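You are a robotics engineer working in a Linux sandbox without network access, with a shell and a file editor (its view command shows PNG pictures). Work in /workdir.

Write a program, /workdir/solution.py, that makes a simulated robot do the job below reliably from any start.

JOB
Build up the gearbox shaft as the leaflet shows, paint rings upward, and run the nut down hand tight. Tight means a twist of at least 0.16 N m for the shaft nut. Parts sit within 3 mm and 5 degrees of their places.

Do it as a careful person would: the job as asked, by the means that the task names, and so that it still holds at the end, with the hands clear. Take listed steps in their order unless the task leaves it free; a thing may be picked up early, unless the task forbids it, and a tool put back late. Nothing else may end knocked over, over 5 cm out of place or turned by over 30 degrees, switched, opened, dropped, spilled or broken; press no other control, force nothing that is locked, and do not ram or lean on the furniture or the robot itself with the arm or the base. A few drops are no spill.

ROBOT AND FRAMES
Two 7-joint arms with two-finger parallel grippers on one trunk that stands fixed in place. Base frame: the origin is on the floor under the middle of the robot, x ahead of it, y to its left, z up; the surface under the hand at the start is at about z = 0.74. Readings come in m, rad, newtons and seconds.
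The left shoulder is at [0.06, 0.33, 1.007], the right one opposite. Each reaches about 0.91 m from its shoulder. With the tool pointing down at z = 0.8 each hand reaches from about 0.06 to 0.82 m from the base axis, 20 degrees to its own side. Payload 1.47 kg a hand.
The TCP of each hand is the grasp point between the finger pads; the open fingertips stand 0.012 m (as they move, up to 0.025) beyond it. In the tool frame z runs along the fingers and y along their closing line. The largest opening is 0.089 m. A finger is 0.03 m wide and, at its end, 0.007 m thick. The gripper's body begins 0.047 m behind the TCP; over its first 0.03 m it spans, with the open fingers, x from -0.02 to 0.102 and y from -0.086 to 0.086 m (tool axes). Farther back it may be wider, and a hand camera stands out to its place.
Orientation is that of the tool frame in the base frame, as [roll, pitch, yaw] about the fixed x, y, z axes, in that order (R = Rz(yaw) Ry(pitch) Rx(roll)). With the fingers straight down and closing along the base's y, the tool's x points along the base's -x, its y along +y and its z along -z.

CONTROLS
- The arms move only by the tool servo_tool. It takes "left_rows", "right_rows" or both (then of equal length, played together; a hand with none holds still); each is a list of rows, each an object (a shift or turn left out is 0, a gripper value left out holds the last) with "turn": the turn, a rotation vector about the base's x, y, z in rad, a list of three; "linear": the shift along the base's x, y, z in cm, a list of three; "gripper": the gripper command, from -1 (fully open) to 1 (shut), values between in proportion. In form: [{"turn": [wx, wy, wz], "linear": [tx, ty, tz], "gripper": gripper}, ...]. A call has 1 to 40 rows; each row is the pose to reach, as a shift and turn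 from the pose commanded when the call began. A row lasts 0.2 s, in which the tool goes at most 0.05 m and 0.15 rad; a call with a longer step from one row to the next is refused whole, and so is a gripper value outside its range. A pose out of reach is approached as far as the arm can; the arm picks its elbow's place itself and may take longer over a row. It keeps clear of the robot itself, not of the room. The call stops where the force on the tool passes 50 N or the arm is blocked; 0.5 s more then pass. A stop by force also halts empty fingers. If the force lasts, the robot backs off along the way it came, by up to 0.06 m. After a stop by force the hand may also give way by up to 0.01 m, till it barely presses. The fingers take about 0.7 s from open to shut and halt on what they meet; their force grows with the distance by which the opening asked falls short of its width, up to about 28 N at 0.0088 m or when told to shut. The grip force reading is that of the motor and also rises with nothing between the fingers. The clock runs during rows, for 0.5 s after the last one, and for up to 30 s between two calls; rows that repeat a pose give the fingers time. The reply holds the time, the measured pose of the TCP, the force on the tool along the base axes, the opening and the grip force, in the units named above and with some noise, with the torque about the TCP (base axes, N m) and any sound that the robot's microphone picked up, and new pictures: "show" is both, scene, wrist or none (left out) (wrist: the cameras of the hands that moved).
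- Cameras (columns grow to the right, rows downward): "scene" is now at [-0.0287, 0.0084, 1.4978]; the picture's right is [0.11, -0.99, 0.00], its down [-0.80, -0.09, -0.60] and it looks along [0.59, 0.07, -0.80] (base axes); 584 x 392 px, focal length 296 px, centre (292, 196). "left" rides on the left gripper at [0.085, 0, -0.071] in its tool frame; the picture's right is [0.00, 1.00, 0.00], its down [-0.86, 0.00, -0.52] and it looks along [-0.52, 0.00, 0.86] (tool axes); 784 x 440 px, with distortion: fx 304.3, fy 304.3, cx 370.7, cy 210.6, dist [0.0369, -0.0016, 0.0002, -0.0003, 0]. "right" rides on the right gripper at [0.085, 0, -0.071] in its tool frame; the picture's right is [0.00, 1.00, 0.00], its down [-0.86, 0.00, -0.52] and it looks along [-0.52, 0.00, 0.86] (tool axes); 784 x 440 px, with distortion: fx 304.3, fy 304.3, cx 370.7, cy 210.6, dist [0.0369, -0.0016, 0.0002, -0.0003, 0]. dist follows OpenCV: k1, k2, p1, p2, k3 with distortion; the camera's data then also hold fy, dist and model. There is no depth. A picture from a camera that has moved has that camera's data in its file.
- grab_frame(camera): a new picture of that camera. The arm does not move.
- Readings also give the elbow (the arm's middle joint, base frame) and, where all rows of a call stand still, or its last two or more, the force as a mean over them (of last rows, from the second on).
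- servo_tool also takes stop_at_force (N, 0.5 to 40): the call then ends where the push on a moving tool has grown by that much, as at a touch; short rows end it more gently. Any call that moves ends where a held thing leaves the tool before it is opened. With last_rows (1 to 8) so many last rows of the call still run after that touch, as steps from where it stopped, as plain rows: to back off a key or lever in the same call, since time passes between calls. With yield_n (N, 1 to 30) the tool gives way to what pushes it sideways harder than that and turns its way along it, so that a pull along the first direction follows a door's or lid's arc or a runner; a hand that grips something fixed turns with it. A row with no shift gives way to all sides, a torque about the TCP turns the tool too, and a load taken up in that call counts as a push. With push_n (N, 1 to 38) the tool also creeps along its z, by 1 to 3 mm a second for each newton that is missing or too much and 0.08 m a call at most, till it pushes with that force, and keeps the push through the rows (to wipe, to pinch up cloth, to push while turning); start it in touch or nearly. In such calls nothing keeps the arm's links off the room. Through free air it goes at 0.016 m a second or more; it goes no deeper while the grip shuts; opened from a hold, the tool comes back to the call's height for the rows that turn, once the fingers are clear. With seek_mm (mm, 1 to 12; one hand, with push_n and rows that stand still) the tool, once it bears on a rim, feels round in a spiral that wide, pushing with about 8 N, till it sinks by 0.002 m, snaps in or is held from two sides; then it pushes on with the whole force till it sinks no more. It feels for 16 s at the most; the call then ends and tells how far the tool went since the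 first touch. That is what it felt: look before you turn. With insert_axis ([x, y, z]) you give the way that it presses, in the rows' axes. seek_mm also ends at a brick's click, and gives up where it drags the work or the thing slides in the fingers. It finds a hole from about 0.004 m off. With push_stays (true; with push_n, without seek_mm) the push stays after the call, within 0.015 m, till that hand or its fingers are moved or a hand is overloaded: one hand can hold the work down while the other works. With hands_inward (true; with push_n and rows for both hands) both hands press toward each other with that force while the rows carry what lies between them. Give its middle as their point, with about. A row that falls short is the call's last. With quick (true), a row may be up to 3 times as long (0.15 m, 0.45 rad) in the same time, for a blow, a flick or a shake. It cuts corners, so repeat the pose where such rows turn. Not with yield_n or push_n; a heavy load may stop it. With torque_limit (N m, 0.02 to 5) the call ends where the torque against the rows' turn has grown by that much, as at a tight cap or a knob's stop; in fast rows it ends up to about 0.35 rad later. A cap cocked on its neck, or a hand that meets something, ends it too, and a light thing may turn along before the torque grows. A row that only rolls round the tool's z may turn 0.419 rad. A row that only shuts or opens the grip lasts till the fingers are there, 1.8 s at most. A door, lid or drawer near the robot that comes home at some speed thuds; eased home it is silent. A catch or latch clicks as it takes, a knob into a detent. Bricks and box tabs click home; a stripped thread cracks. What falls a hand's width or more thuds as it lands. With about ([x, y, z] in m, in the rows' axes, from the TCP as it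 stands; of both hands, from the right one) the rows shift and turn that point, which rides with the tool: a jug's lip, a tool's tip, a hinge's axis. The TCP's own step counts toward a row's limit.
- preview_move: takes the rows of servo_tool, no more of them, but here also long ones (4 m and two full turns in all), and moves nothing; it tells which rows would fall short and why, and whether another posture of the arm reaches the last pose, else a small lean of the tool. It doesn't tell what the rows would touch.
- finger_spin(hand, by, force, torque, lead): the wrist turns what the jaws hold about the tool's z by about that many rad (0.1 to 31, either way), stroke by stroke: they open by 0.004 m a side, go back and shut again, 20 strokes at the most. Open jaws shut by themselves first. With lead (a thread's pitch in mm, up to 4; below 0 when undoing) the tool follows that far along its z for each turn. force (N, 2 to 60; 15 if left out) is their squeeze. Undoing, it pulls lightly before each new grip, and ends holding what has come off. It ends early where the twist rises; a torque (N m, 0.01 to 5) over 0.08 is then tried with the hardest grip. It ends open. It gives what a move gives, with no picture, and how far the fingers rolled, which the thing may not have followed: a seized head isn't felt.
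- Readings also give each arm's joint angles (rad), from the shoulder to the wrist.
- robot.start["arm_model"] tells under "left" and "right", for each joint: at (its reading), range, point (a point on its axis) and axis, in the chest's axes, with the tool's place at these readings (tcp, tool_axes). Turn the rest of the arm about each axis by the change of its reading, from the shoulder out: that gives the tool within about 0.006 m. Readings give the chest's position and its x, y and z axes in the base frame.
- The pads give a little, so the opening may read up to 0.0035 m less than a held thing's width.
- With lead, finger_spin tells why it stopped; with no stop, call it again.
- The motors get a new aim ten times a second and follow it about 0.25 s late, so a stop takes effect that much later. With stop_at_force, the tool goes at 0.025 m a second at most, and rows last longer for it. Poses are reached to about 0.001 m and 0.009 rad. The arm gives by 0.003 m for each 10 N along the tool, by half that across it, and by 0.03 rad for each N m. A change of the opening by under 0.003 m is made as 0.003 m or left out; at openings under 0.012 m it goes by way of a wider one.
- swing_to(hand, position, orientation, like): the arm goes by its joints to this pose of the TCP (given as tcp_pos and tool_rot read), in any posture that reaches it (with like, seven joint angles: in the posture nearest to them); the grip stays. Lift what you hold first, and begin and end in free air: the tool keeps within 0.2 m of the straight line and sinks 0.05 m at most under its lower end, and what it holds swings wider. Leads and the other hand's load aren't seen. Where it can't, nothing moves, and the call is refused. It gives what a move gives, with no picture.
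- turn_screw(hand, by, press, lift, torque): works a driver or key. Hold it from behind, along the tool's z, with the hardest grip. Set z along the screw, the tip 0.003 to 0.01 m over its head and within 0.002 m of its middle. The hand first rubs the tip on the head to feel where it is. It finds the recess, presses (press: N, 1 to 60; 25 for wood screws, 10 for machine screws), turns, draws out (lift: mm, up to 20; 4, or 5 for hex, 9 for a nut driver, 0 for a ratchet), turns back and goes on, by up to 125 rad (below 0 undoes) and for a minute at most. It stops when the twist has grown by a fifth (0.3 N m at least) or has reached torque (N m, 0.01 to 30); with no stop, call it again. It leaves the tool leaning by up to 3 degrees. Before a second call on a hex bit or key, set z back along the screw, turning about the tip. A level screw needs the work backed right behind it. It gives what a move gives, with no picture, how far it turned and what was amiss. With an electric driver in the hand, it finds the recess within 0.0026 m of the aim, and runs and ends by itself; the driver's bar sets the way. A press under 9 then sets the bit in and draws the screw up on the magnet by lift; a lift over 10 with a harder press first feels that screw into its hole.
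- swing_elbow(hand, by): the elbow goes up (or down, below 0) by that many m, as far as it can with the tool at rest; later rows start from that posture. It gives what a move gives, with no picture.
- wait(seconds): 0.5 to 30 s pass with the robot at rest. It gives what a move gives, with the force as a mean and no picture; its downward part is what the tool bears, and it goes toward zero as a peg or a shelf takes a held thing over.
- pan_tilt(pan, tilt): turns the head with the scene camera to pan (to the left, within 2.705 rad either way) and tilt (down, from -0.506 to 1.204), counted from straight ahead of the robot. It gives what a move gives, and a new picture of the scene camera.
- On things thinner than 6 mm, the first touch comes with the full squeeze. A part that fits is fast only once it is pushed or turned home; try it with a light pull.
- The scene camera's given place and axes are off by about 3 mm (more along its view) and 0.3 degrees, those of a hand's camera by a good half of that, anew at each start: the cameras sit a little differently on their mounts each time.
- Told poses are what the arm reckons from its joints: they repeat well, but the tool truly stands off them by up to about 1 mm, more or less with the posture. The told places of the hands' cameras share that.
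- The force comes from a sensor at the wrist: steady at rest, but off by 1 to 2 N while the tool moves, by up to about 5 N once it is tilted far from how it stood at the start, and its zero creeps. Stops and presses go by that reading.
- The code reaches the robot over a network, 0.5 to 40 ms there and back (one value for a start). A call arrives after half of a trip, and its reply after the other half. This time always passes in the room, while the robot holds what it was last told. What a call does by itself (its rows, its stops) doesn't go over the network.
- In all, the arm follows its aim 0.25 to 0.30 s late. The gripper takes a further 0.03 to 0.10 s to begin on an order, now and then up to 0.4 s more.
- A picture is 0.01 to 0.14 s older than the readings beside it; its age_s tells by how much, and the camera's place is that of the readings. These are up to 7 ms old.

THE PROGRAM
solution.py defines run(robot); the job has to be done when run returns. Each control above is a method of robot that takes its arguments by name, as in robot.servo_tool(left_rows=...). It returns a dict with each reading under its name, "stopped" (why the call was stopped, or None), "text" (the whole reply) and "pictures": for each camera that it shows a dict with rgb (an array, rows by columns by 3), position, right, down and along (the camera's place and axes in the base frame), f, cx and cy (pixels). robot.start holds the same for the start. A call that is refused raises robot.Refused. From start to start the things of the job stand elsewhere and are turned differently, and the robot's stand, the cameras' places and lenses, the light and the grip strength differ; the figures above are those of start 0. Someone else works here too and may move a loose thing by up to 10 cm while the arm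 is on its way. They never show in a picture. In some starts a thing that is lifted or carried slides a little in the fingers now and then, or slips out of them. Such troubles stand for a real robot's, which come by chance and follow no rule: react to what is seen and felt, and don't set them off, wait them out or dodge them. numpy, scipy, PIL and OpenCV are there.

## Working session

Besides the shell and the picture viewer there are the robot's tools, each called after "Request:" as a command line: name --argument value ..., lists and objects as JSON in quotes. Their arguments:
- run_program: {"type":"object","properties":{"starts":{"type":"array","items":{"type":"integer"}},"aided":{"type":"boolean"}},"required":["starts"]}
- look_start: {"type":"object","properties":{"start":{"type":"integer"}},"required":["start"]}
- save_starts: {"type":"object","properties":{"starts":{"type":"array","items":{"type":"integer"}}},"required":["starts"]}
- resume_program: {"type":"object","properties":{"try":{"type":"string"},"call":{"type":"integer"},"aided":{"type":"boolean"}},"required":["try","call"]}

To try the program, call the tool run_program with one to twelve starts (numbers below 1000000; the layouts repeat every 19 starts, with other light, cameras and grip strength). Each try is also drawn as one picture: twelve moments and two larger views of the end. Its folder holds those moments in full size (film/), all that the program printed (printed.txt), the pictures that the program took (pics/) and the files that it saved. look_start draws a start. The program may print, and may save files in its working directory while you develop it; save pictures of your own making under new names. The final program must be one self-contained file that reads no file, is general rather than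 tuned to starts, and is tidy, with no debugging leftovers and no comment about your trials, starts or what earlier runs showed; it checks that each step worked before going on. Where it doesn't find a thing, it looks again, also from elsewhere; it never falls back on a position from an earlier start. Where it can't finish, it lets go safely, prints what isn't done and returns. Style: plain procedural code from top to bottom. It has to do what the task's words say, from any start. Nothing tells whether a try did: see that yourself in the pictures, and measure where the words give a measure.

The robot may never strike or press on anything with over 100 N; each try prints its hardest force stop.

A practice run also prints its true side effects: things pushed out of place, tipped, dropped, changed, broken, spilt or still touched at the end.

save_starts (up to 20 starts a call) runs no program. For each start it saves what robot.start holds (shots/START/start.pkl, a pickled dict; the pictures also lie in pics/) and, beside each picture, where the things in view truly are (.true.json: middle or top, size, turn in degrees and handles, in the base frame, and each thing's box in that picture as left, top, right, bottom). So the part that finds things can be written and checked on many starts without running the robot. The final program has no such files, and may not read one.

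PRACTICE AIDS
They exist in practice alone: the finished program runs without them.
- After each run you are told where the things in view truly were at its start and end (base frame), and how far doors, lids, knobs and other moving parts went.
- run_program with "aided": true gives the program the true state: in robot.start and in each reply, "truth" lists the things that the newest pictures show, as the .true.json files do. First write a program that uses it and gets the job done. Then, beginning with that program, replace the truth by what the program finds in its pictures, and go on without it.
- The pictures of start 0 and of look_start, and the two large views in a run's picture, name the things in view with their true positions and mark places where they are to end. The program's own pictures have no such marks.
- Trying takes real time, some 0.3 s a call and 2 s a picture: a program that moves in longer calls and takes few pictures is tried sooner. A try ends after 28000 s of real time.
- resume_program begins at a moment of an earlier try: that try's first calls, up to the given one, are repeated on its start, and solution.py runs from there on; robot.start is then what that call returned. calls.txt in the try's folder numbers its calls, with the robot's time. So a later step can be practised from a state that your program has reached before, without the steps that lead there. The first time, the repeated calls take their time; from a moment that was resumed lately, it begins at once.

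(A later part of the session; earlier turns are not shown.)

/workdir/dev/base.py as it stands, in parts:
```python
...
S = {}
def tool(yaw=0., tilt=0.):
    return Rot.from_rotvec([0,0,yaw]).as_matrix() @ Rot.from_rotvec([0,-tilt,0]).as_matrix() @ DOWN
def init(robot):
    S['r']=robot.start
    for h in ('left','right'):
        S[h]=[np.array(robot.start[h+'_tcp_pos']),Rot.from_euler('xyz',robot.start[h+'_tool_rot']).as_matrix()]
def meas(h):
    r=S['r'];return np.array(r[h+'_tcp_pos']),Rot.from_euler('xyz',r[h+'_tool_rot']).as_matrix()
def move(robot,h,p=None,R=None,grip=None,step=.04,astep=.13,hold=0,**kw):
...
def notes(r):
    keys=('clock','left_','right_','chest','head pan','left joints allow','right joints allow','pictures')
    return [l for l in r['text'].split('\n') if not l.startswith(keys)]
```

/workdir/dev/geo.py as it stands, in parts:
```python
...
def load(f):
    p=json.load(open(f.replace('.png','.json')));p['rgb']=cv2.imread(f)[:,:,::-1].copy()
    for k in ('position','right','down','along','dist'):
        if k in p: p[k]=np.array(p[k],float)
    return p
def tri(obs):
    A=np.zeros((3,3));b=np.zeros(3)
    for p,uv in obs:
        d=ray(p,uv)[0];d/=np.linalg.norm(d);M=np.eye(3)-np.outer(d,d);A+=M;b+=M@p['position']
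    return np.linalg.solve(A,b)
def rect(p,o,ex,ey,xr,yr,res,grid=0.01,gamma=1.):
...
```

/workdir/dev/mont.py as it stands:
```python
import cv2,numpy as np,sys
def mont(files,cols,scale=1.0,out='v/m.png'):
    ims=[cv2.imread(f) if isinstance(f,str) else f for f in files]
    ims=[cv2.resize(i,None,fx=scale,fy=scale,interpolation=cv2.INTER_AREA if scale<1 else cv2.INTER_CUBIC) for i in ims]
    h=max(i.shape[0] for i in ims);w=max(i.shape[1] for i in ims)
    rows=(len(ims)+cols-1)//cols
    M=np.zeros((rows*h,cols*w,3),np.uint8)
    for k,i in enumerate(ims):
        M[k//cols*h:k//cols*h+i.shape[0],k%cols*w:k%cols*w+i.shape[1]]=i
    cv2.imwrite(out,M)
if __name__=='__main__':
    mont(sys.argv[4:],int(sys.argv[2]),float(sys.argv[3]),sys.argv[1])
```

View /workdir/v/a.png

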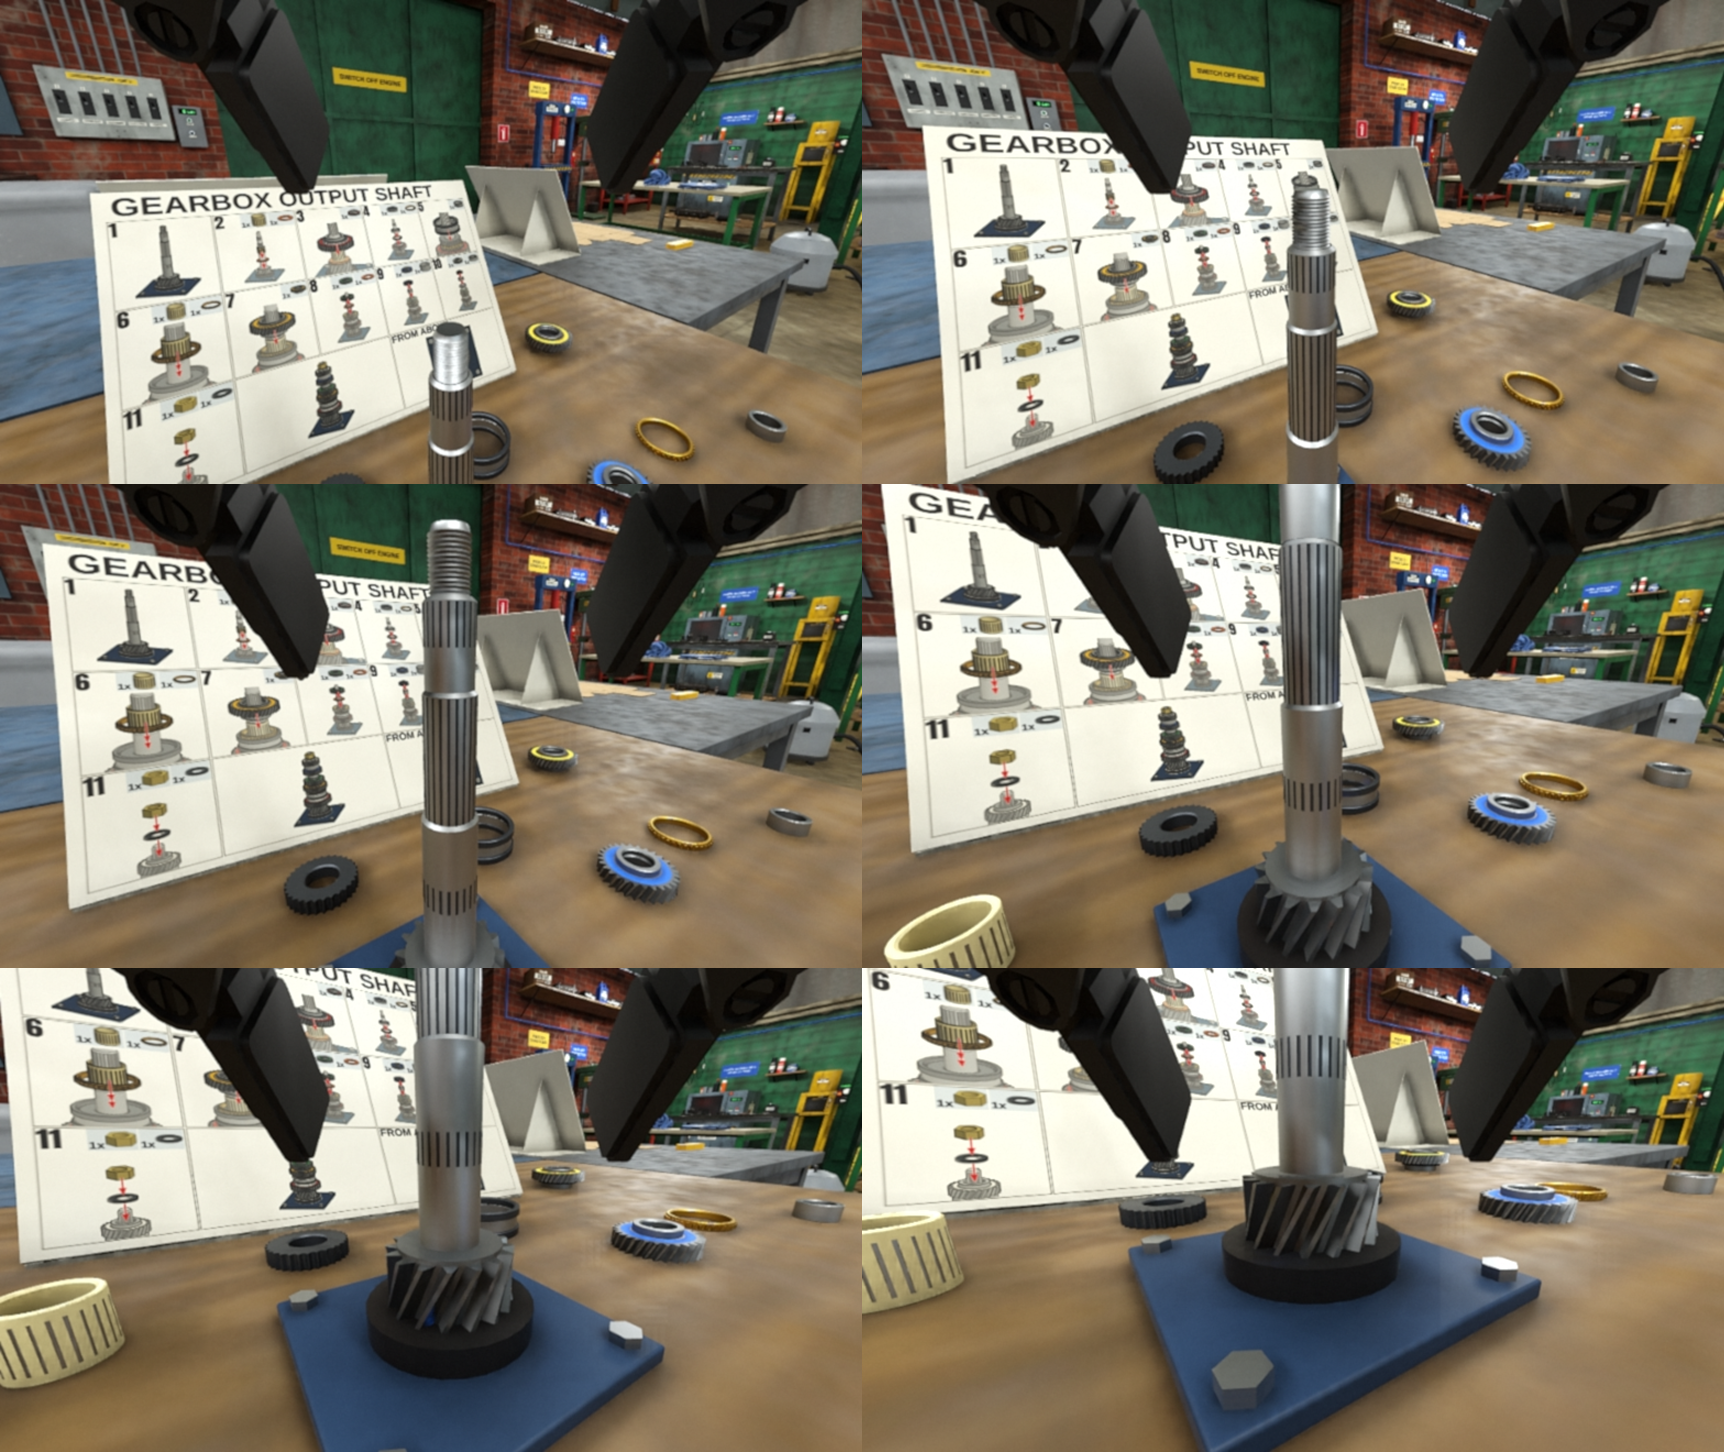

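View /workdir/v/b.png

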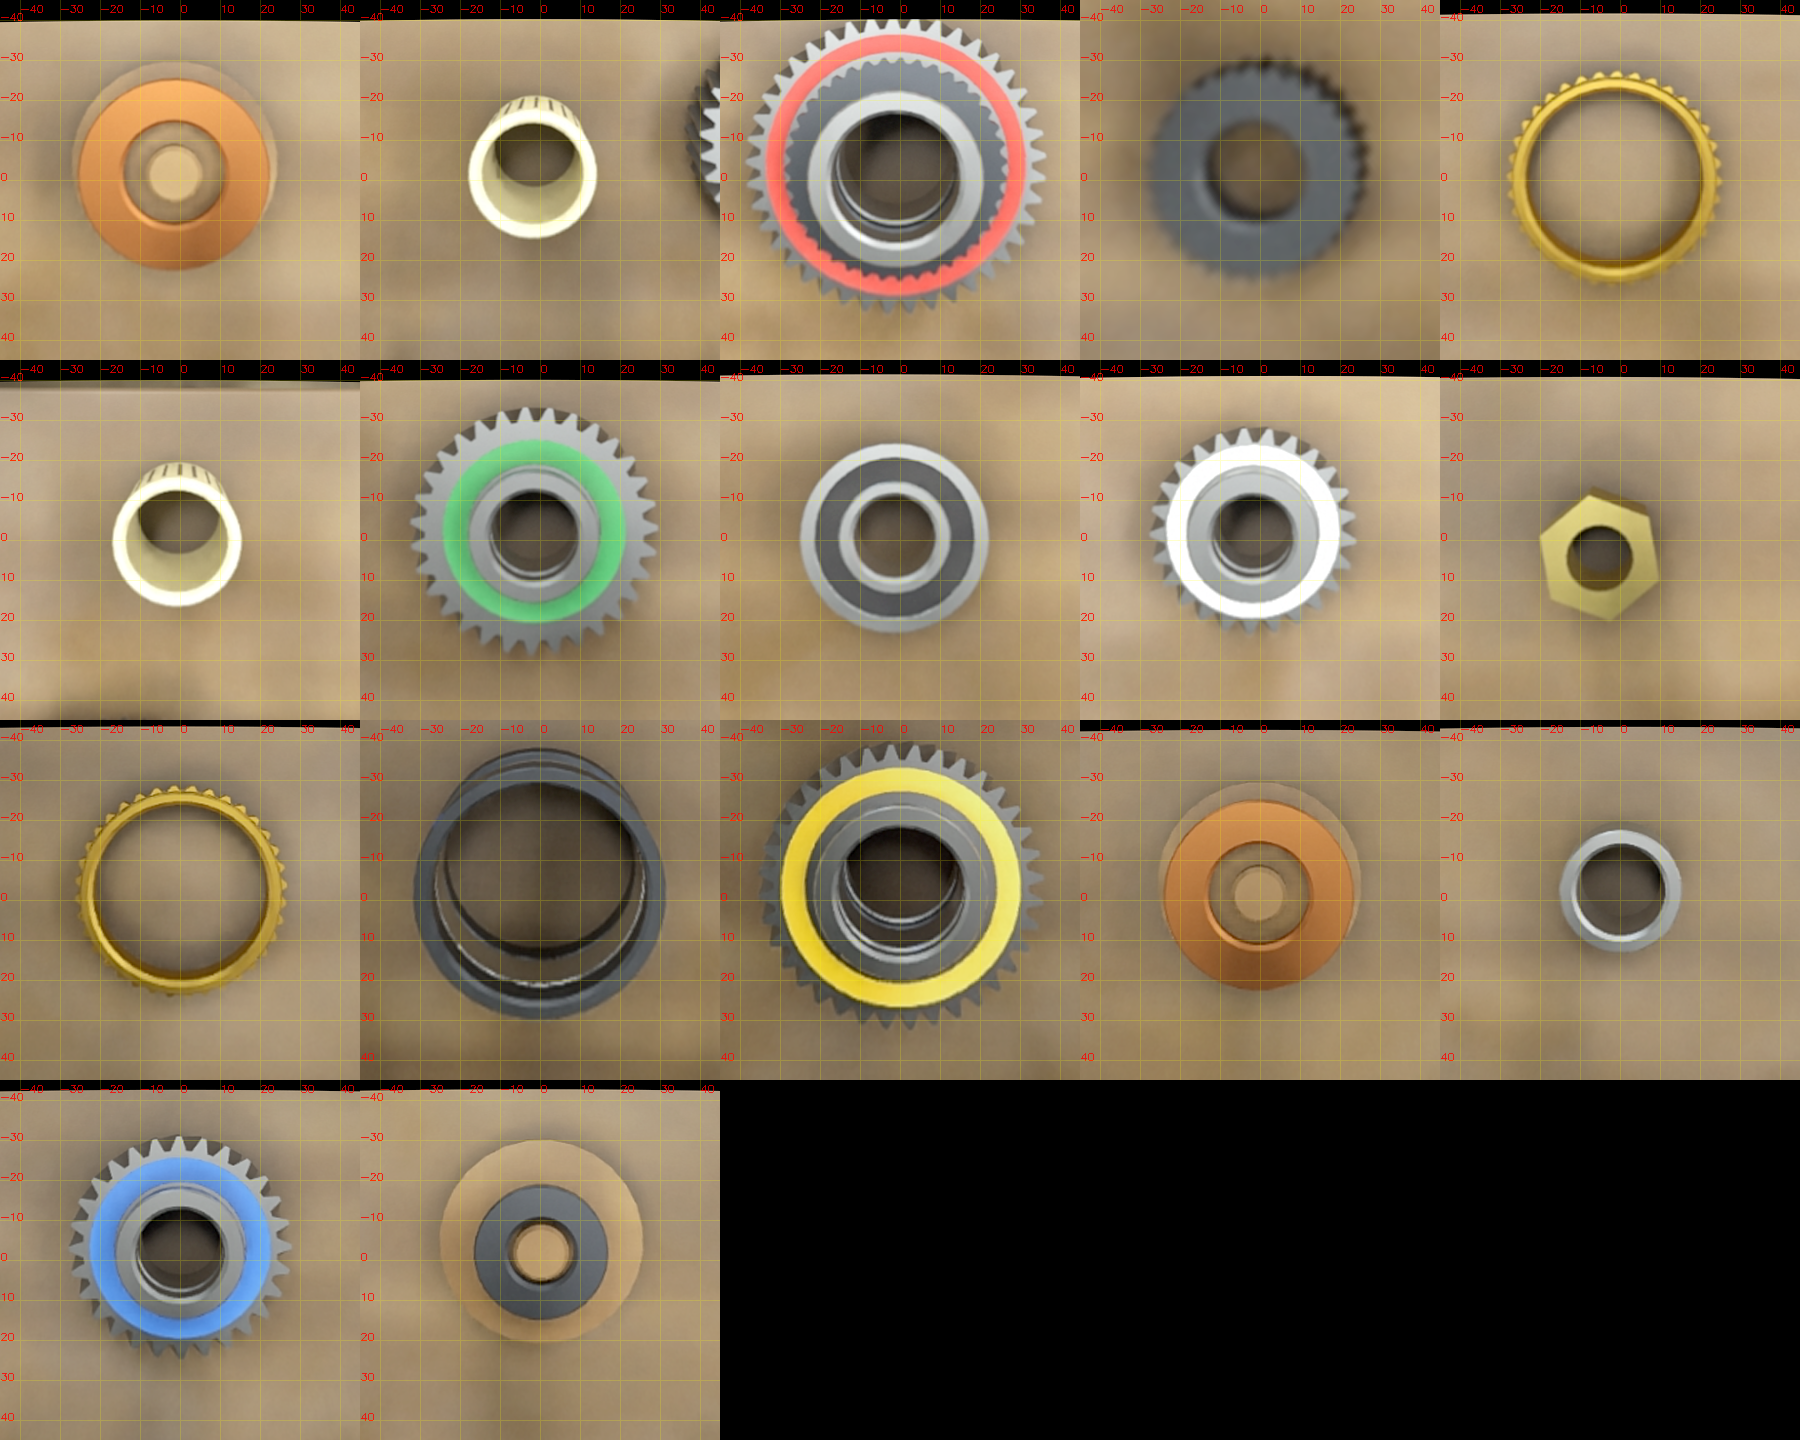

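```bash
cd /workdir/dev; python3 - <<'E'
from geo import *
from mont import mont
L=lambda i:load(f'../runs/005_start0/pics/{i:03d}_left.png')
un=lambda x,y:(783-(x+.5)/1.1+.5,439-(y+.5)/1.1+.5)
tip=tri([(L(2),un(450,329)),(L(3),un(1311-862,189))]);print(tip)
y=-.6
ims=[rect(L(i),[tip[0],tip[1],.74],[np.sin(y),-np.cos(y),0],[0,0,-1],(-.04,.04),zr,.0002,gamma=.8) for i,zr in ((3,(-.255,-.10)),(5,(-.255,-.10)),(6,(-.2,-.045)),(7,(-.15,.005)),(8,(-.15,.005)))]
mont(ims,5,1,'../v/a.png')
import json
img=np.full((800,1300,3),255,np.uint8)
names={}
for s in range(19):
    T={}
    for c in ['scene','left','right']:
        for t in json.load(open(f'../shots/{s}/pics/000_{c}.true.json'))['things']:
            T[(t['name'],tuple(t['centre']))]=t
    p=load(f'../shots/{s}/pics/000_scene.png')
    P=np.array([k[1] for k in T])
    d=np.linalg.norm(P[:,None,:2]-P[None,:,:2],axis=2)+np.eye(len(P))
    r=np.array([T[k]['size'][0]/2 for k in T]);g=d-r[:,None]-r[None]
    print(s,P.min(0),P.max(0),'mind',d.min().round(3),'gap',g.min().round(3),set(t['tilt'] for t in T.values()),min(t['foot_top_z'][0] for t in T.values()))
    for k,t in T.items(): names.setdefault(k[0],set()).add(tuple(t['size']))
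print(names)
E
```

```text
[0.53236743 0.049279   0.97109547]
0 [ 0.339 -0.346  0.744] [0.748 0.474 0.754] mind 0.08 gap 0.032 {0} 0.74
1 [ 0.409 -0.394  0.744] [0.746 0.449 0.754] mind 0.076 gap 0.033 {0} 0.74
2 [ 0.458 -0.429  0.744] [0.745 0.448 0.754] mind 0.098 gap 0.041 {0} 0.74
3 [ 0.377 -0.334  0.744] [0.742 0.433 0.754] mind 0.079 gap 0.027 {0} 0.74
4 [ 0.305 -0.392  0.744] [0.73  0.478 0.754] mind 0.096 gap 0.056 {0} 0.74
5 [ 0.465 -0.495  0.744] [0.791 0.409 0.754] mind 0.075 gap 0.026 {0} 0.74
6 [ 0.411 -0.398  0.744] [0.805 0.362 0.754] mind 0.074 gap 0.032 {0} 0.74
7 [ 0.393 -0.419  0.744] [0.704 0.345 0.754] mind 0.088 gap 0.033 {0} 0.74
8 [ 0.455 -0.477  0.744] [0.788 0.322 0.754] mind 0.084 gap 0.038 {0} 0.74
9 [ 0.389 -0.315  0.744] [0.712 0.495 0.754] mind 0.083 gap 0.038 {0} 0.74
10 [ 0.417 -0.3    0.744] [0.785 0.549 0.754] mind 0.069 gap 0.03 {0} 0.74
11 [ 0.343 -0.408  0.744] [0.698 0.452 0.754] mind 0.089 gap 0.048 {0} 0.74
12 [ 0.403 -0.593  0.744] [0.726 0.306 0.754] mind 0.079 gap 0.037 {0} 0.74
13 [ 0.34  -0.273  0.744] [0.704 0.426 0.754] mind 0.07 gap 0.024 {0} 0.74
14 [ 0.327 -0.482  0.744] [0.73  0.234 0.754] mind 0.074 gap 0.032 {0} 0.74
15 [ 0.303 -0.385  0.744] [0.616 0.495 0.754] mind 0.066 gap 0.034 {0} 0.74
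16 [ 0.342 -0.286  0.744] [0.702 0.493 0.754] mind 0.076 gap 0.035 {0} 0.74
17 [ 0.485 -0.545  0.744] [0.859 0.409 0.754] mind 0.072 gap 0.039 {0} 0.74
18 [ 0.38  -0.449  0.744] [0.736 0.392 0.754] mind 0.085 gap 0.053 {0} 0.74
{'thrust washer': {(0.048, 0.048, 0.004)}, 'needle bearing': {(0.032, 0.032, 0.028)}, 'red-ringed gear': {(0.083, 0.083, 0.028)}, 'brass synchro ring': {(0.054, 0.054, 0.008)}, 'synchro hub': {(0.053, 0.053, 0.012)}, 'shift sleeve': {(0.064, 0.064, 0.024)}, 'yellow-ringed gear': {(0.073, 0.073, 0.028)}, 'green-ringed gear': {(0.064, 0.064, 0.019)}, 'spacer tube': {(0.031, 0.031, 0.016)}, 'blue-ringed gear': {(0.058, 0.058, 0.019)}, 'ball bearing': {(0.047, 0.047, 0.014)}, 'white-ringed gear': {(0.053, 0.053, 0.019)}, 'dark lock washer': {(0.034, 0.034, 0.004)}}
```

View /workdir/v/a.png

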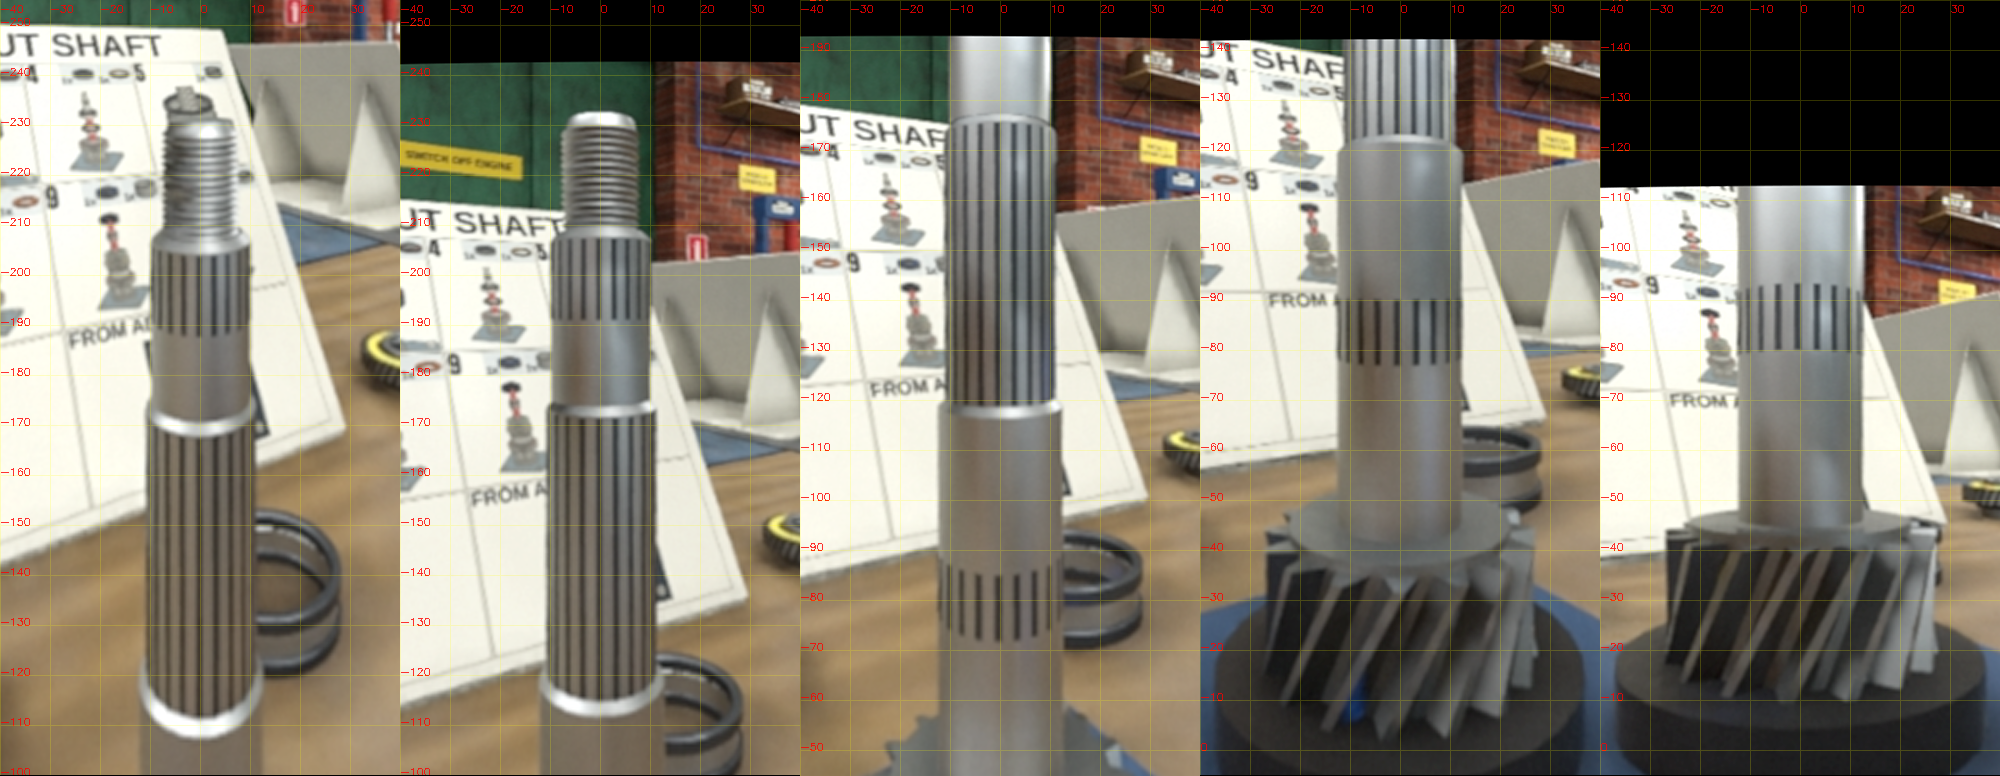

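```bash
cd /workdir/dev; cat >> base.py <<'E'
def tipz(w): return .012-.042+np.sqrt(.0547**2-(w/2-.0095)**2)
def corner(R,w):
    return R@np.array([.012,0,tipz(w)-.0035])-[0,0,.0035]
def rep(h,tag=''):
    r=S['r'];print(tag,'t',r['clock'],r[h+'_tcp_pos'],'F',r[h+'_wrist_force'],'T',r[h+'_torque'],'w',r[h+'_grip_width'],r[h+'_gripper_force'],r['stopped'] or '',notes(r) or '')
def jrep(h): print('   q',S['r'][h+'_joint angles'],S['r'][h+'_elbow'])
def tr(r,name,p):
    T=[t for t in r.get('truth',[]) if name in t['name']]
    if T:
        t=min(T,key=lambda t:np.linalg.norm(np.array(t['centre'])-p));print('   truth',t['centre'],t['tilt'],t['foot_top_z'])
E
cat base.py > ../solution.py; cat >> ../solution.py <<'E'
def run(robot):
    init(robot)
    move(robot,'right',[.35,-.3,1.1],tool(0,0))
    h='left';SH=np.array([.533,.0505,.74])
    for name,c,d,z0,gh,yaw,seat in [('thrust',(.395,.165),.048,.012,.0005,0,.046),('needle',(.613,.185),.032,0,.002,.17,.05),('red',(.446,.458),.083,0,.001,.8,.05),('ring',(.369,.312),.054,0,.0005,.4,.07)]:
        R=tool(yaw,.75);w=min(.089,max(d,.054 if z0 else 0)+.01);g=1-w/.0445
        P=np.array([*c,.74])-corner(R,d)
        P0=P.copy();P0[2]=.74-corner(R,w)[2]
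        move(robot,h,[P0[0],P0[1],1.02],R,grip=g);rep(h,name+' over');jrep(h)
        move(robot,h,P0+[0,0,.05],R,show='wrist');rep(h,'hover')
        move(robot,h,P0+[0,0,.004],R,step=.02);rep(h,'near');jrep(h)
        move(robot,h,P0-[0,0,.005],R,step=.0006,stop_at_force=3);rep(h,'touch')
        S['r']=robot.wait(seconds=.5);rep(h,'wait')
        dz=meas(h)[0][2]-P0[2];print('dz',dz)
        P[2]+=dz+z0+gh
        move(robot,h,P+[0,0,.001],R);rep(h,'at')
        move(robot,h,P,R);rep(h,'at')
        r=move(robot,h,P,R,grip=1,hold=4,show='wrist');rep(h,'grip');tr(r,name,P)
        r=move(robot,h,[P[0],P[1],1.02],R,show='wrist');rep(h,'lift');tr(r,name,P+[0,0,.25])
        R=tool(-.1,.75);Q=SH-corner(R,d)+[0,0,gh+dz]
        r=move(robot,h,Q+[0,0,.245],R,show='wrist');rep(h,'top');tr(r,name,Q+[0,0,.25]);jrep(h)
        for k in range(6):
            p=meas(h)[0];F=np.array(S['r'][h+'_wrist_force'])
            if k: Q[:2]+=F[:2]*.0002
            r=move(robot,h,Q+[0,0,seat-.001],R,step=.006,stop_at_force=5);rep(h,'down');print('   h',meas(h)[0][2]-Q[2])
            if meas(h)[0][2]-Q[2]<seat+.001: break
        r=move(robot,h,hold=2,show='wrist');rep(h,'seat');tr(r,name,Q);jrep(h)
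        move(robot,h,grip=g,hold=3)
        r=move(robot,h,meas(h)[0]+[-.06,0,.03],show='wrist');rep(h,'back');tr(r,name,Q)
        p=meas(h)[0];move(robot,h,[p[0],p[1],1.02])
E
```

```text
(no output)
```

Request:
run_program --starts '[0]' --aided true

```text
start 0: the program crashed; ended at 123 s after 68 calls; force stops 0; side effects: none; picture: runs/006_start0/film.png
truly, at the start (base frame, m): thrust washer middle [0.395, 0.165, 0.754], turned -109.0 degrees; needle bearing middle [0.613, 0.185, 0.754], turned 88.0 degrees; red-ringed gear middle [0.446, 0.458, 0.754], turned -111.0 degrees; brass synchro ring middle [0.55, -0.237, 0.744], turned -159.0 degrees; synchro hub middle [0.671, 0.082, 0.746], turned -112.0 degrees; shift sleeve middle [0.648, -0.059, 0.752], turned 21.0 degrees; brass synchro ring middle [0.369, 0.312, 0.744], turned -5.0 degrees; needle bearing middle [0.339, 0.474, 0.754], turned 13.0 degrees; yellow-ringed gear middle [0.748, -0.279, 0.754], turned -67.0 degrees; thrust washer middle [0.356, -0.088, 0.754], turned -84.0 degrees; green-ringed gear middle [0.608, 0.265, 0.749], turned -108.0 degrees; spacer tube middle [0.497, -0.346, 0.748], turned -123.0 degrees; blue-ringed gear middle [0.54, -0.139, 0.749], turned -92.0 degrees; ball bearing middle [0.5, 0.254, 0.747], turned -162.0 degrees; white-ringed gear middle [0.569, 0.47, 0.749], turned 53.0 degrees; dark lock washer middle [0.37, -0.185, 0.754], turned -95.0 degrees
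truly, at the end (base frame, m): needle bearing middle [0.535, 0.051, 0.804], turned 69.0 degrees; red-ringed gear middle [0.534, 0.051, 0.804], turned -163.0 degrees; brass synchro ring middle [0.55, -0.237, 0.744], turned -159.0 degrees; synchro hub middle [0.671, 0.082, 0.746], turned -112.0 degrees; shift sleeve middle [0.648, -0.059, 0.752], turned 21.0 degrees; brass synchro ring middle [0.4, 0.269, 0.744], turned 41.0 degrees; needle bearing middle [0.339, 0.474, 0.754], turned 13.0 degrees; yellow-ringed gear middle [0.748, -0.279, 0.754], turned -67.0 degrees; thrust washer middle [0.356, -0.088, 0.754], turned -84.0 degrees; green-ringed gear middle [0.608, 0.265, 0.749], turned -108.0 degrees; spacer tube middle [0.497, -0.346, 0.748], turned -123.0 degrees; blue-ringed gear middle [0.54, -0.139, 0.749], turned -92.0 degrees; ball bearing middle [0.5, 0.254, 0.747], turned -162.0 degrees; white-ringed gear middle [0.569, 0.47, 0.749], turned 53.0 degrees; dark lock washer middle [0.37, -0.185, 0.754], turned -95.0 degrees; shaft nut middle [0.39, 0.067, 0.747], turned 100.0 degrees
, 0.814] F [-1.9, 1.0, 0.0] T [-0.13, -0.22, -0.18] w 0.064 0.1  
near t 113.1 [0.3659, 0.3103, 0.7669] F [-1.9, 1.1, -0.4] T [-0.13, -0.25, -0.18] w 0.064 0.1  
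   q [0.422, -0.099, -0.215, 2.953, -2.255, 0.546, -0.353] [0.0849, 0.3309, 1.3039]
touch t 114.7 [0.3658, 0.3106, 0.7655] F [-2.0, 1.0, 0.0] T [-0.13, -0.26, -0.19] w 0.064 0.2 stopped in row 5 (left hand): the force on the tool changed by as much as was asked; the commanded pose now lies on the row's line, as far along as the tool got ["stopped in row 5 (left hand): the force on the tool changed by as much as was asked; the commanded pose now lies on the row's line, as far along as the tool got"]
wait t 115.7 [0.3658, 0.3106, 0.7655] F [-2.1, 0.9, 0.3] T [-0.14, -0.24, -0.19] w 0.064 0.2  
dz 0.001851222811803055
at t 116.5 [0.3659, 0.3104, 0.7687] F [-2.2, 1.0, -0.2] T [-0.12, -0.27, -0.2] w 0.064 0.0  
at t 117.3 [0.3648, 0.3104, 0.7674] F [-2.0, 1.0, -0.1] T [-0.13, -0.25, -0.2] w 0.064 0.0  
grip t 118.9 [0.3657, 0.3113, 0.7675] F [-2.0, 0.9, 0.0] T [-0.11, -0.24, -0.19] w 0.0535 27.8  
   truth [0.369, 0.314, 0.744] 0 [0.74, 0.748]
lift t 121.7 [0.3669, 0.3103, 1.0192] F [-1.9, 1.0, -0.5] T [-0.12, -0.23, -0.18] w 0.0535 27.3  
   truth [0.37, 0.312, 0.996] 1 [0.992, 1.0]
top t 123.0 [0.4334, 0.2023, 1.0163] F [-2.1, 0.9, -0.3] T [-0.12, -0.27, -0.18] w 0.0 21.4 stopped in row 4 (left hand): the held thing left the tool; the commanded pose is now the measured one ['heard: thud', 'stopped in row 4 (left hand): the held thing left the tool; the commanded pose is now the measured one']
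   truth [0.534, 0.051, 0.804] 0 [0.79, 0.818]
   q [0.593, -0.665, -0.091, 2.704, -0.887, 0.684, -1.852] [-0.0529, 0.4119, 1.2701]
Traceback (most recent call last):
  File "solution.py", line 61, in run
    r=move(robot,h,Q+[0,0,seat-.001],R,step=.006,stop_at_force=5);rep(h,'down');print('   h',meas(h)[0][2]-Q[2])
  File "solution.py", line 20, in move
    S['r']=robot.servo_tool(**{h+'_rows':rows},**kw)
           ~~~~~~~~~~~~~~~~^^^^^^^^^^^^^^^^^^^^^^^^^
Refused: the rows must be a list of 1 to 40 entries
```

```bash
cd /workdir; cat runs/006_start0/printed.txt | cut -c1-330 | head -100
```

```text
thrust over t 3.4 [0.3902, 0.1646, 1.0206] F [-2.4, 0.9, -0.3] T [-0.12, -0.3, -0.11] w 0.064 0.1  
   q [0.721, -0.806, -0.084, 2.787, -0.819, 0.689, -1.972] [-0.0689, 0.4491, 1.248]
hover t 6.0 [0.391, 0.1662, 0.8132] F [-2.2, 0.9, -0.1] T [-0.11, -0.27, -0.12] w 0.064 0.0  
near t 7.2 [0.3917, 0.1643, 0.7672] F [-2.3, 0.7, -0.2] T [-0.09, -0.29, -0.1] w 0.064 0.0  
   q [0.4, 0.07, 0.171, 2.749, -2.255, 0.513, -0.387] [0.1231, 0.2939, 1.2963]
touch t 8.8 [0.3909, 0.1645, 0.7656] F [-2.3, 0.8, 0.8] T [-0.12, -0.28, -0.09] w 0.064 0.3 stopped in row 6 (left hand): the force on the tool changed by as much as was asked; the commanded pose now lies on the row's line, as far along as the tool got ["stopped in row 6 (left hand): the force on the tool changed by as much as w
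wait t 9.9 [0.3909, 0.1645, 0.7655] F [-2.2, 0.9, 0.9] T [-0.14, -0.31, -0.1] w 0.064 0.1  
dz 0.001851222811803055
at t 10.7 [0.3898, 0.165, 0.781] F [-2.2, 0.8, -0.2] T [-0.1, -0.28, -0.1] w 0.064 0.1  
at t 11.6 [0.3917, 0.1652, 0.78] F [-2.4, 0.8, -0.2] T [-0.1, -0.31, -0.11] w 0.064 0.1  
grip t 13.2 [0.3906, 0.1649, 0.78] F [-2.2, 0.8, 0.2] T [-0.11, -0.26, -0.11] w 0.0467 27.6  
   truth [0.394, 0.166, 0.754] 0 [0.752, 0.756]
lift t 16.0 [0.3913, 0.1647, 1.0197] F [-2.3, 0.9, -0.4] T [-0.12, -0.27, -0.12] w 0.0467 28.0  
   truth [0.395, 0.165, 0.994] 0 [0.991, 0.996]
top t 18.4 [0.5273, 0.0503, 1.0138] F [-2.4, 0.5, -0.5] T [-0.08, -0.29, -0.06] w 0.0467 28.1  
   truth [0.532, 0.051, 0.988] 0 [0.986, 0.99]
   q [0.607, -0.119, -0.023, 2.288, -0.883, 0.424, -1.948] [0.0751, 0.321, 1.304]
down t 24.7 [0.5288, 0.0505, 0.8854] F [-2.2, 0.0, 0.4] T [-0.14, -0.3, -0.09] w 0.0465 27.9 stopped in row 24 (left hand): the force on the tool changed by as much as was asked; the commanded pose now lies on the row's line, as far along as the tool got ["stopped in row 24 (left hand): the force on the tool changed by as much a
   h 0.11728911252245855
down t 25.7 [0.5292, 0.0503, 0.885] F [-0.3, -1.8, -0.9] T [-0.15, -0.31, -0.09] w 0.0465 27.8 stopped in row 2 (left hand): the force on the tool changed by as much as was asked; the commanded pose now lies on the row's line, as far along as the tool got ["stopped in row 2 (left hand): the force on the tool changed by as much a
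   h 0.1168891125224586
down t 26.8 [0.5296, 0.0497, 0.8834] F [1.2, -2.8, -1.7] T [-0.17, -0.34, -0.09] w 0.0465 28.0 stopped in row 2 (left hand): the force on the tool changed by as much as was asked; the commanded pose now lies on the row's line, as far along as the tool got ["stopped in row 2 (left hand): the force on the tool changed by as much a
   h 0.11528911252245855
down t 27.9 [0.5298, 0.0498, 0.883] F [0.7, -2.7, -0.5] T [-0.15, -0.35, -0.07] w 0.0465 28.2 stopped in row 2 (left hand): the force on the tool changed by as much as was asked; the commanded pose now lies on the row's line, as far along as the tool got ["stopped in row 2 (left hand): the force on the tool changed by as much as
   h 0.11488911252245859
down t 29.0 [0.5298, 0.0498, 0.8829] F [0.6, -2.7, -0.3] T [-0.14, -0.35, -0.06] w 0.0465 27.7 stopped in row 2 (left hand): the force on the tool changed by as much as was asked; the commanded pose now lies on the row's line, as far along as the tool got ["stopped in row 2 (left hand): the force on the tool changed by as much a
   h 0.1147891125224586
down t 30.0 [0.5298, 0.0499, 0.8828] F [0.9, -2.5, -0.7] T [-0.17, -0.36, -0.1] w 0.0465 27.9 stopped in row 2 (left hand): the force on the tool changed by as much as was asked; the commanded pose now lies on the row's line, as far along as the tool got ["stopped in row 2 (left hand): the force on the tool changed by as much as
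   h 0.11468911252245861
seat t 31.2 [0.5297, 0.0499, 0.8829] F [0.4, -2.3, -0.4] T [-0.16, -0.36, -0.08] w 0.0465 27.5  
   truth [0.534, 0.05, 0.857] 18 [0.845, 0.868]
   q [0.555, 0.155, -0.026, 2.278, -1.557, 0.279, -1.26] [0.143, 0.28, 1.288]
back t 35.0 [0.4695, 0.0506, 0.9122] F [-2.4, 0.6, -0.5] T [-0.09, -0.33, -0.07] w 0.0645 0.0  
   truth [0.535, 0.05, 0.856] 19 [0.844, 0.868]
needle over t 37.8 [0.6083, 0.184, 1.0201] F [-2.2, 0.9, -0.2] T [-0.11, -0.27, -0.15] w 0.0425 0.0  
   q [0.497, -0.056, -0.188, 2.203, -0.848, 0.443, -1.984] [0.0958, 0.322, 1.302]
hover t 39.7 [0.6074, 0.1844, 0.8167] F [-2.1, 0.9, -0.3] T [-0.11, -0.27, -0.15] w 0.0425 0.0  
near t 41.7 [0.6065, 0.1846, 0.7702] F [-2.0, 0.9, -0.1] T [-0.11, -0.24, -0.14] w 0.0425 0.2  
   q [0.478, 0.504, -0.218, 2.087, -2.047, 0.258, -0.668] [0.231, 0.2539, 1.2391]
touch t 43.3 [0.6068, 0.1845, 0.7686] F [-1.8, 0.9, 0.0] T [-0.1, -0.23, -0.13] w 0.0425 0.0 stopped in row 5 (left hand): the force on the tool changed by as much as was asked; the commanded pose now lies on the row's line, as far along as the tool got ["stopped in row 5 (left hand): the force on the tool changed by as much as 
wait t 44.3 [0.6067, 0.1845, 0.7686] F [-2.1, 0.8, 0.0] T [-0.09, -0.27, -0.12] w 0.0425 0.0  
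dz 0.00230304106782786
at t 45.1 [0.6081, 0.1836, 0.7716] F [-2.2, 0.8, -0.1] T [-0.1, -0.27, -0.14] w 0.0425 0.1  
at t 45.9 [0.6081, 0.1844, 0.772] F [-2.1, 0.7, -0.2] T [-0.09, -0.27, -0.13] w 0.0425 0.1  
grip t 47.5 [0.6076, 0.184, 0.7714] F [-2.4, 0.9, -0.1] T [-0.09, -0.28, -0.14] w 0.0307 27.8  
   truth [0.612, 0.186, 0.754] 0 [0.74, 0.768]
lift t 49.6 [0.6073, 0.1839, 1.0198] F [-1.9, 1.2, -0.6] T [-0.14, -0.25, -0.17] w 0.0307 28.2  
   truth [0.612, 0.186, 1.003] 0 [0.989, 1.017]
top t 51.0 [0.5274, 0.0513, 1.0154] F [-2.1, 0.9, -0.7] T [-0.11, -0.27, -0.1] w 0.0307 27.4  
   truth [0.533, 0.052, 0.998] 0 [0.984, 1.012]
   q [0.632, -0.122, -0.045, 2.286, -0.88, 0.435, -1.944] [0.0751, 0.322, 1.3039]
down t 57.2 [0.5284, 0.0508, 0.8904] F [-1.5, 0.2, 1.0] T [-0.14, -0.36, -0.09] w 0.0307 28.2 stopped in row 24 (left hand): the force on the tool changed by as much as was asked; the commanded pose now lies on the row's line, as far along as the tool got ["stopped in row 24 (left hand): the force on the tool changed by as much 
   h 0.11918907080034558
down t 58.3 [0.5283, 0.0506, 0.8903] F [-1.4, -0.1, 1.6] T [-0.14, -0.37, -0.08] w 0.0307 27.8 stopped in row 3 (left hand): the force on the tool changed by as much as was asked; the commanded pose now lies on the row's line, as far along as the tool got ["stopped in row 3 (left hand): the force on the tool changed by as much a
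   h 0.11908907080034559
down t 59.4 [0.5284, 0.0503, 0.89] F [0.5, -0.8, 0.8] T [-0.19, -0.37, -0.12] w 0.0307 27.3 stopped in row 3 (left hand): the force on the tool changed by as much as was asked; the commanded pose now lies on the row's line, as far along as the tool got ["stopped in row 3 (left hand): the force on the tool changed by as much as w
   h 0.11878907080034562
down t 60.5 [0.529, 0.0501, 0.8868] F [2.0, -2.3, -1.0] T [-0.17, -0.43, -0.09] w 0.0307 28.0 stopped in row 3 (left hand): the force on the tool changed by as much as was asked; the commanded pose now lies on the row's line, as far along as the tool got ["stopped in row 3 (left hand): the force on the tool changed by as much as
   h 0.11558907080034564
down t 62.5 [0.5299, 0.0498, 0.8629] F [2.3, -2.8, -1.1] T [-0.1, -0.31, -0.07] w 0.0307 27.4 stopped in row 7 (left hand): the force on the tool changed by as much as was asked; the commanded pose now lies on the row's line, as far along as the tool got ["stopped in row 7 (left hand): the force on the tool changed by as much as
   h 0.0916890708003456
down t 63.8 [0.5298, 0.0499, 0.8552] F [2.7, -3.3, -1.7] T [-0.09, -0.28, -0.08] w 0.0307 27.7 stopped in row 3 (left hand): the force on the tool changed by as much as was asked; the commanded pose now lies on the row's line, as far along as the tool got ["stopped in row 3 (left hand): the force on the tool changed by as much a
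   h 0.08398907080034557
seat t 65.0 [0.5298, 0.0499, 0.8555] F [5.3, -4.8, -2.6] T [-0.1, -0.29, -0.1] w 0.0307 27.3  
   truth [0.535, 0.051, 0.838] 0 [0.824, 0.852]
   q [0.579, 0.222, -0.047, 2.255, -1.663, 0.284, -1.136] [0.1581, 0.269, 1.2809]
back t 68.5 [0.4672, 0.0519, 0.8864] F [-2.3, 0.7, -0.1] T [-0.09, -0.28, -0.07] w 0.042 0.1  
   truth [0.535, 0.05, 0.804] 0 [0.79, 0.818]
red over t 73.5 [0.4478, 0.4579, 1.021] F [-1.0, 1.1, 0.2] T [-0.14, -0.11, -0.17] w 0.0887 0.1  
   q [0.232, -0.663, -0.353, 2.656, -1.072, 0.77, -1.787] [-0.0741, 0.3799, 1.268]
hover t 76.1 [0.446, 0.4599, 0.8078] F [-1.1, 1.0, 0.3] T [-0.15, -0.11, -0.17] w 0.0887 0.1  
near t 77.3 [0.4478, 0.4593, 0.762] F [-1.1, 0.9, 0.4] T [-0.15, -0.1, -0.16] w 0.0887 0.0  
   q [0.138, 0.192, -0.358, 2.606, -2.262, 0.438, -0.332] [0.166, 0.334, 1.285]
touch t 79.5 [0.4469, 0.4587, 0.7597] F [-1.1, 0.9, 1.0] T [-0.14, -0.09, -0.18] w 0.0887 0.0 stopped in row 8 (left hand): the force on the tool changed by as much as was asked; the commanded pose now lies on the row's line, as far along as the tool got ["stopped in row 8 (left hand): the force on the tool changed by as much as
wait t 80.5 [0.4469, 0.4587, 0.7598] F [-1.2, 1.1, 0.6] T [-0.16, -0.1, -0.18] w 0.0887 0.1  
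dz 0.0018740755733651637
at t 81.3 [0.4467, 0.4598, 0.7632] F [-1.0, 1.0, 0.2] T [-0.14, -0.11, -0.17] w 0.0887 0.0  
at t 82.1 [0.4469, 0.4585, 0.7621] F [-1.2, 1.1, 0.0] T [-0.13, -0.14, -0.18] w 0.0887 0.1  
grip t 83.7 [0.4469, 0.4593, 0.7633] F [-1.4, -0.4, 0.2] T [-0.06, 0.03, -0.13] w 0.082 27.8  
   truth [0.445, 0.459, 0.754] 0 [0.74, 0.768]
lift t 86.5 [0.448, 0.4592, 1.0192] F [-1.2, 0.9, -5.7] T [-0.12, -0.13, -0.17] w 0.082 27.9  
   truth [0.447, 0.459, 1.01] 0 [0.995, 1.024]
top t 90.1 [0.5341, 0.0509, 1.0075] F [-2.2, 0.8, -6.1] T [-0.1, -0.29, -0.08] w 0.082 28.0  
   truth [0.533, 0.052, 0.998] 1 [0.983, 1.013]
   q [0.599, -0.093, -0.024, 2.278, -0.916, 0.41, -1.913] [0.0809, 0.3172, 1.304]
down t 98.6 [0.5352, 0.0499, 0.8137] F [-0.6, -0.9, -1.8] T [-0.07, -0.24, -0.08] w 0.082 27.2  
   h 0.051197805766459714
down t 99.4 [0.535, 0.0501, 0.8135] F [0.1, -1.1, 1.1] T [0.0, -0.25, -0.08] w 0.082 27.9  
   h 0.050997805766459736
seat t 100.5 [0.535, 0.0501, 0.8135] F [0.1, -1.0, 0.9] T [-0.01, -0.28, -0.09] w 0.082 27.5  
   truth [0.534, 0.051, 0.804] 0 [0.79, 0.818]
   q [0.62, 0.344, -0.086, 2.197, -1.901, 0.29, -0.878] [0.183, 0.2479, 1.2651]
back t 104.8 [0.473, 0.0501, 0.8394] F [-2.5, 1.2, -0.2] T [-0.13, -0.31, -0.11] w 0.0887 0.1  
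   truth [0.534, 0.051, 0.804] 0 [0.79, 0.818]
ring over t 109.3 [0.367, 0.3099, 1.0199] F [-1.9, 1.0, -0.3] T [-0.11, -0.26, -0.19] w 0.064 0.1  
   q [0.559, -1.147, -0.157, 2.915, -0.857, 0.99, -1.932] [-0.1442, 0.467, 1.175]
hover t 111.9 [0.3648, 0.311, 0.814] F [-1.9, 1.0, 0.0] T [-0.13, -0.22, -0.18] w 0.064 0.1  
near t 113.1 [0.3659, 0.3103, 0.7669] F [-1.9, 1.1, -0.4] T [-0.13, -0.25, -0.18] w 0.064 0.1  
   q [0.422, -0.099, -0.215, 2.953, -2.255, 0.546, -0.353] [0.0849, 0.3309, 1.3039]
touch t 114.7 [0.3658, 0.3106, 0.7655] F [-2.0, 1.0, 0.0] T [-0.13, -0.26, -0.19] w 0.064 0.2 stopped in row 5 (left hand): the force on the tool changed by as much as was asked; the commanded pose now lies on the row's line, as far along as the tool got ["stopped in row 5 (left hand): the force on the tool changed by as much as
```

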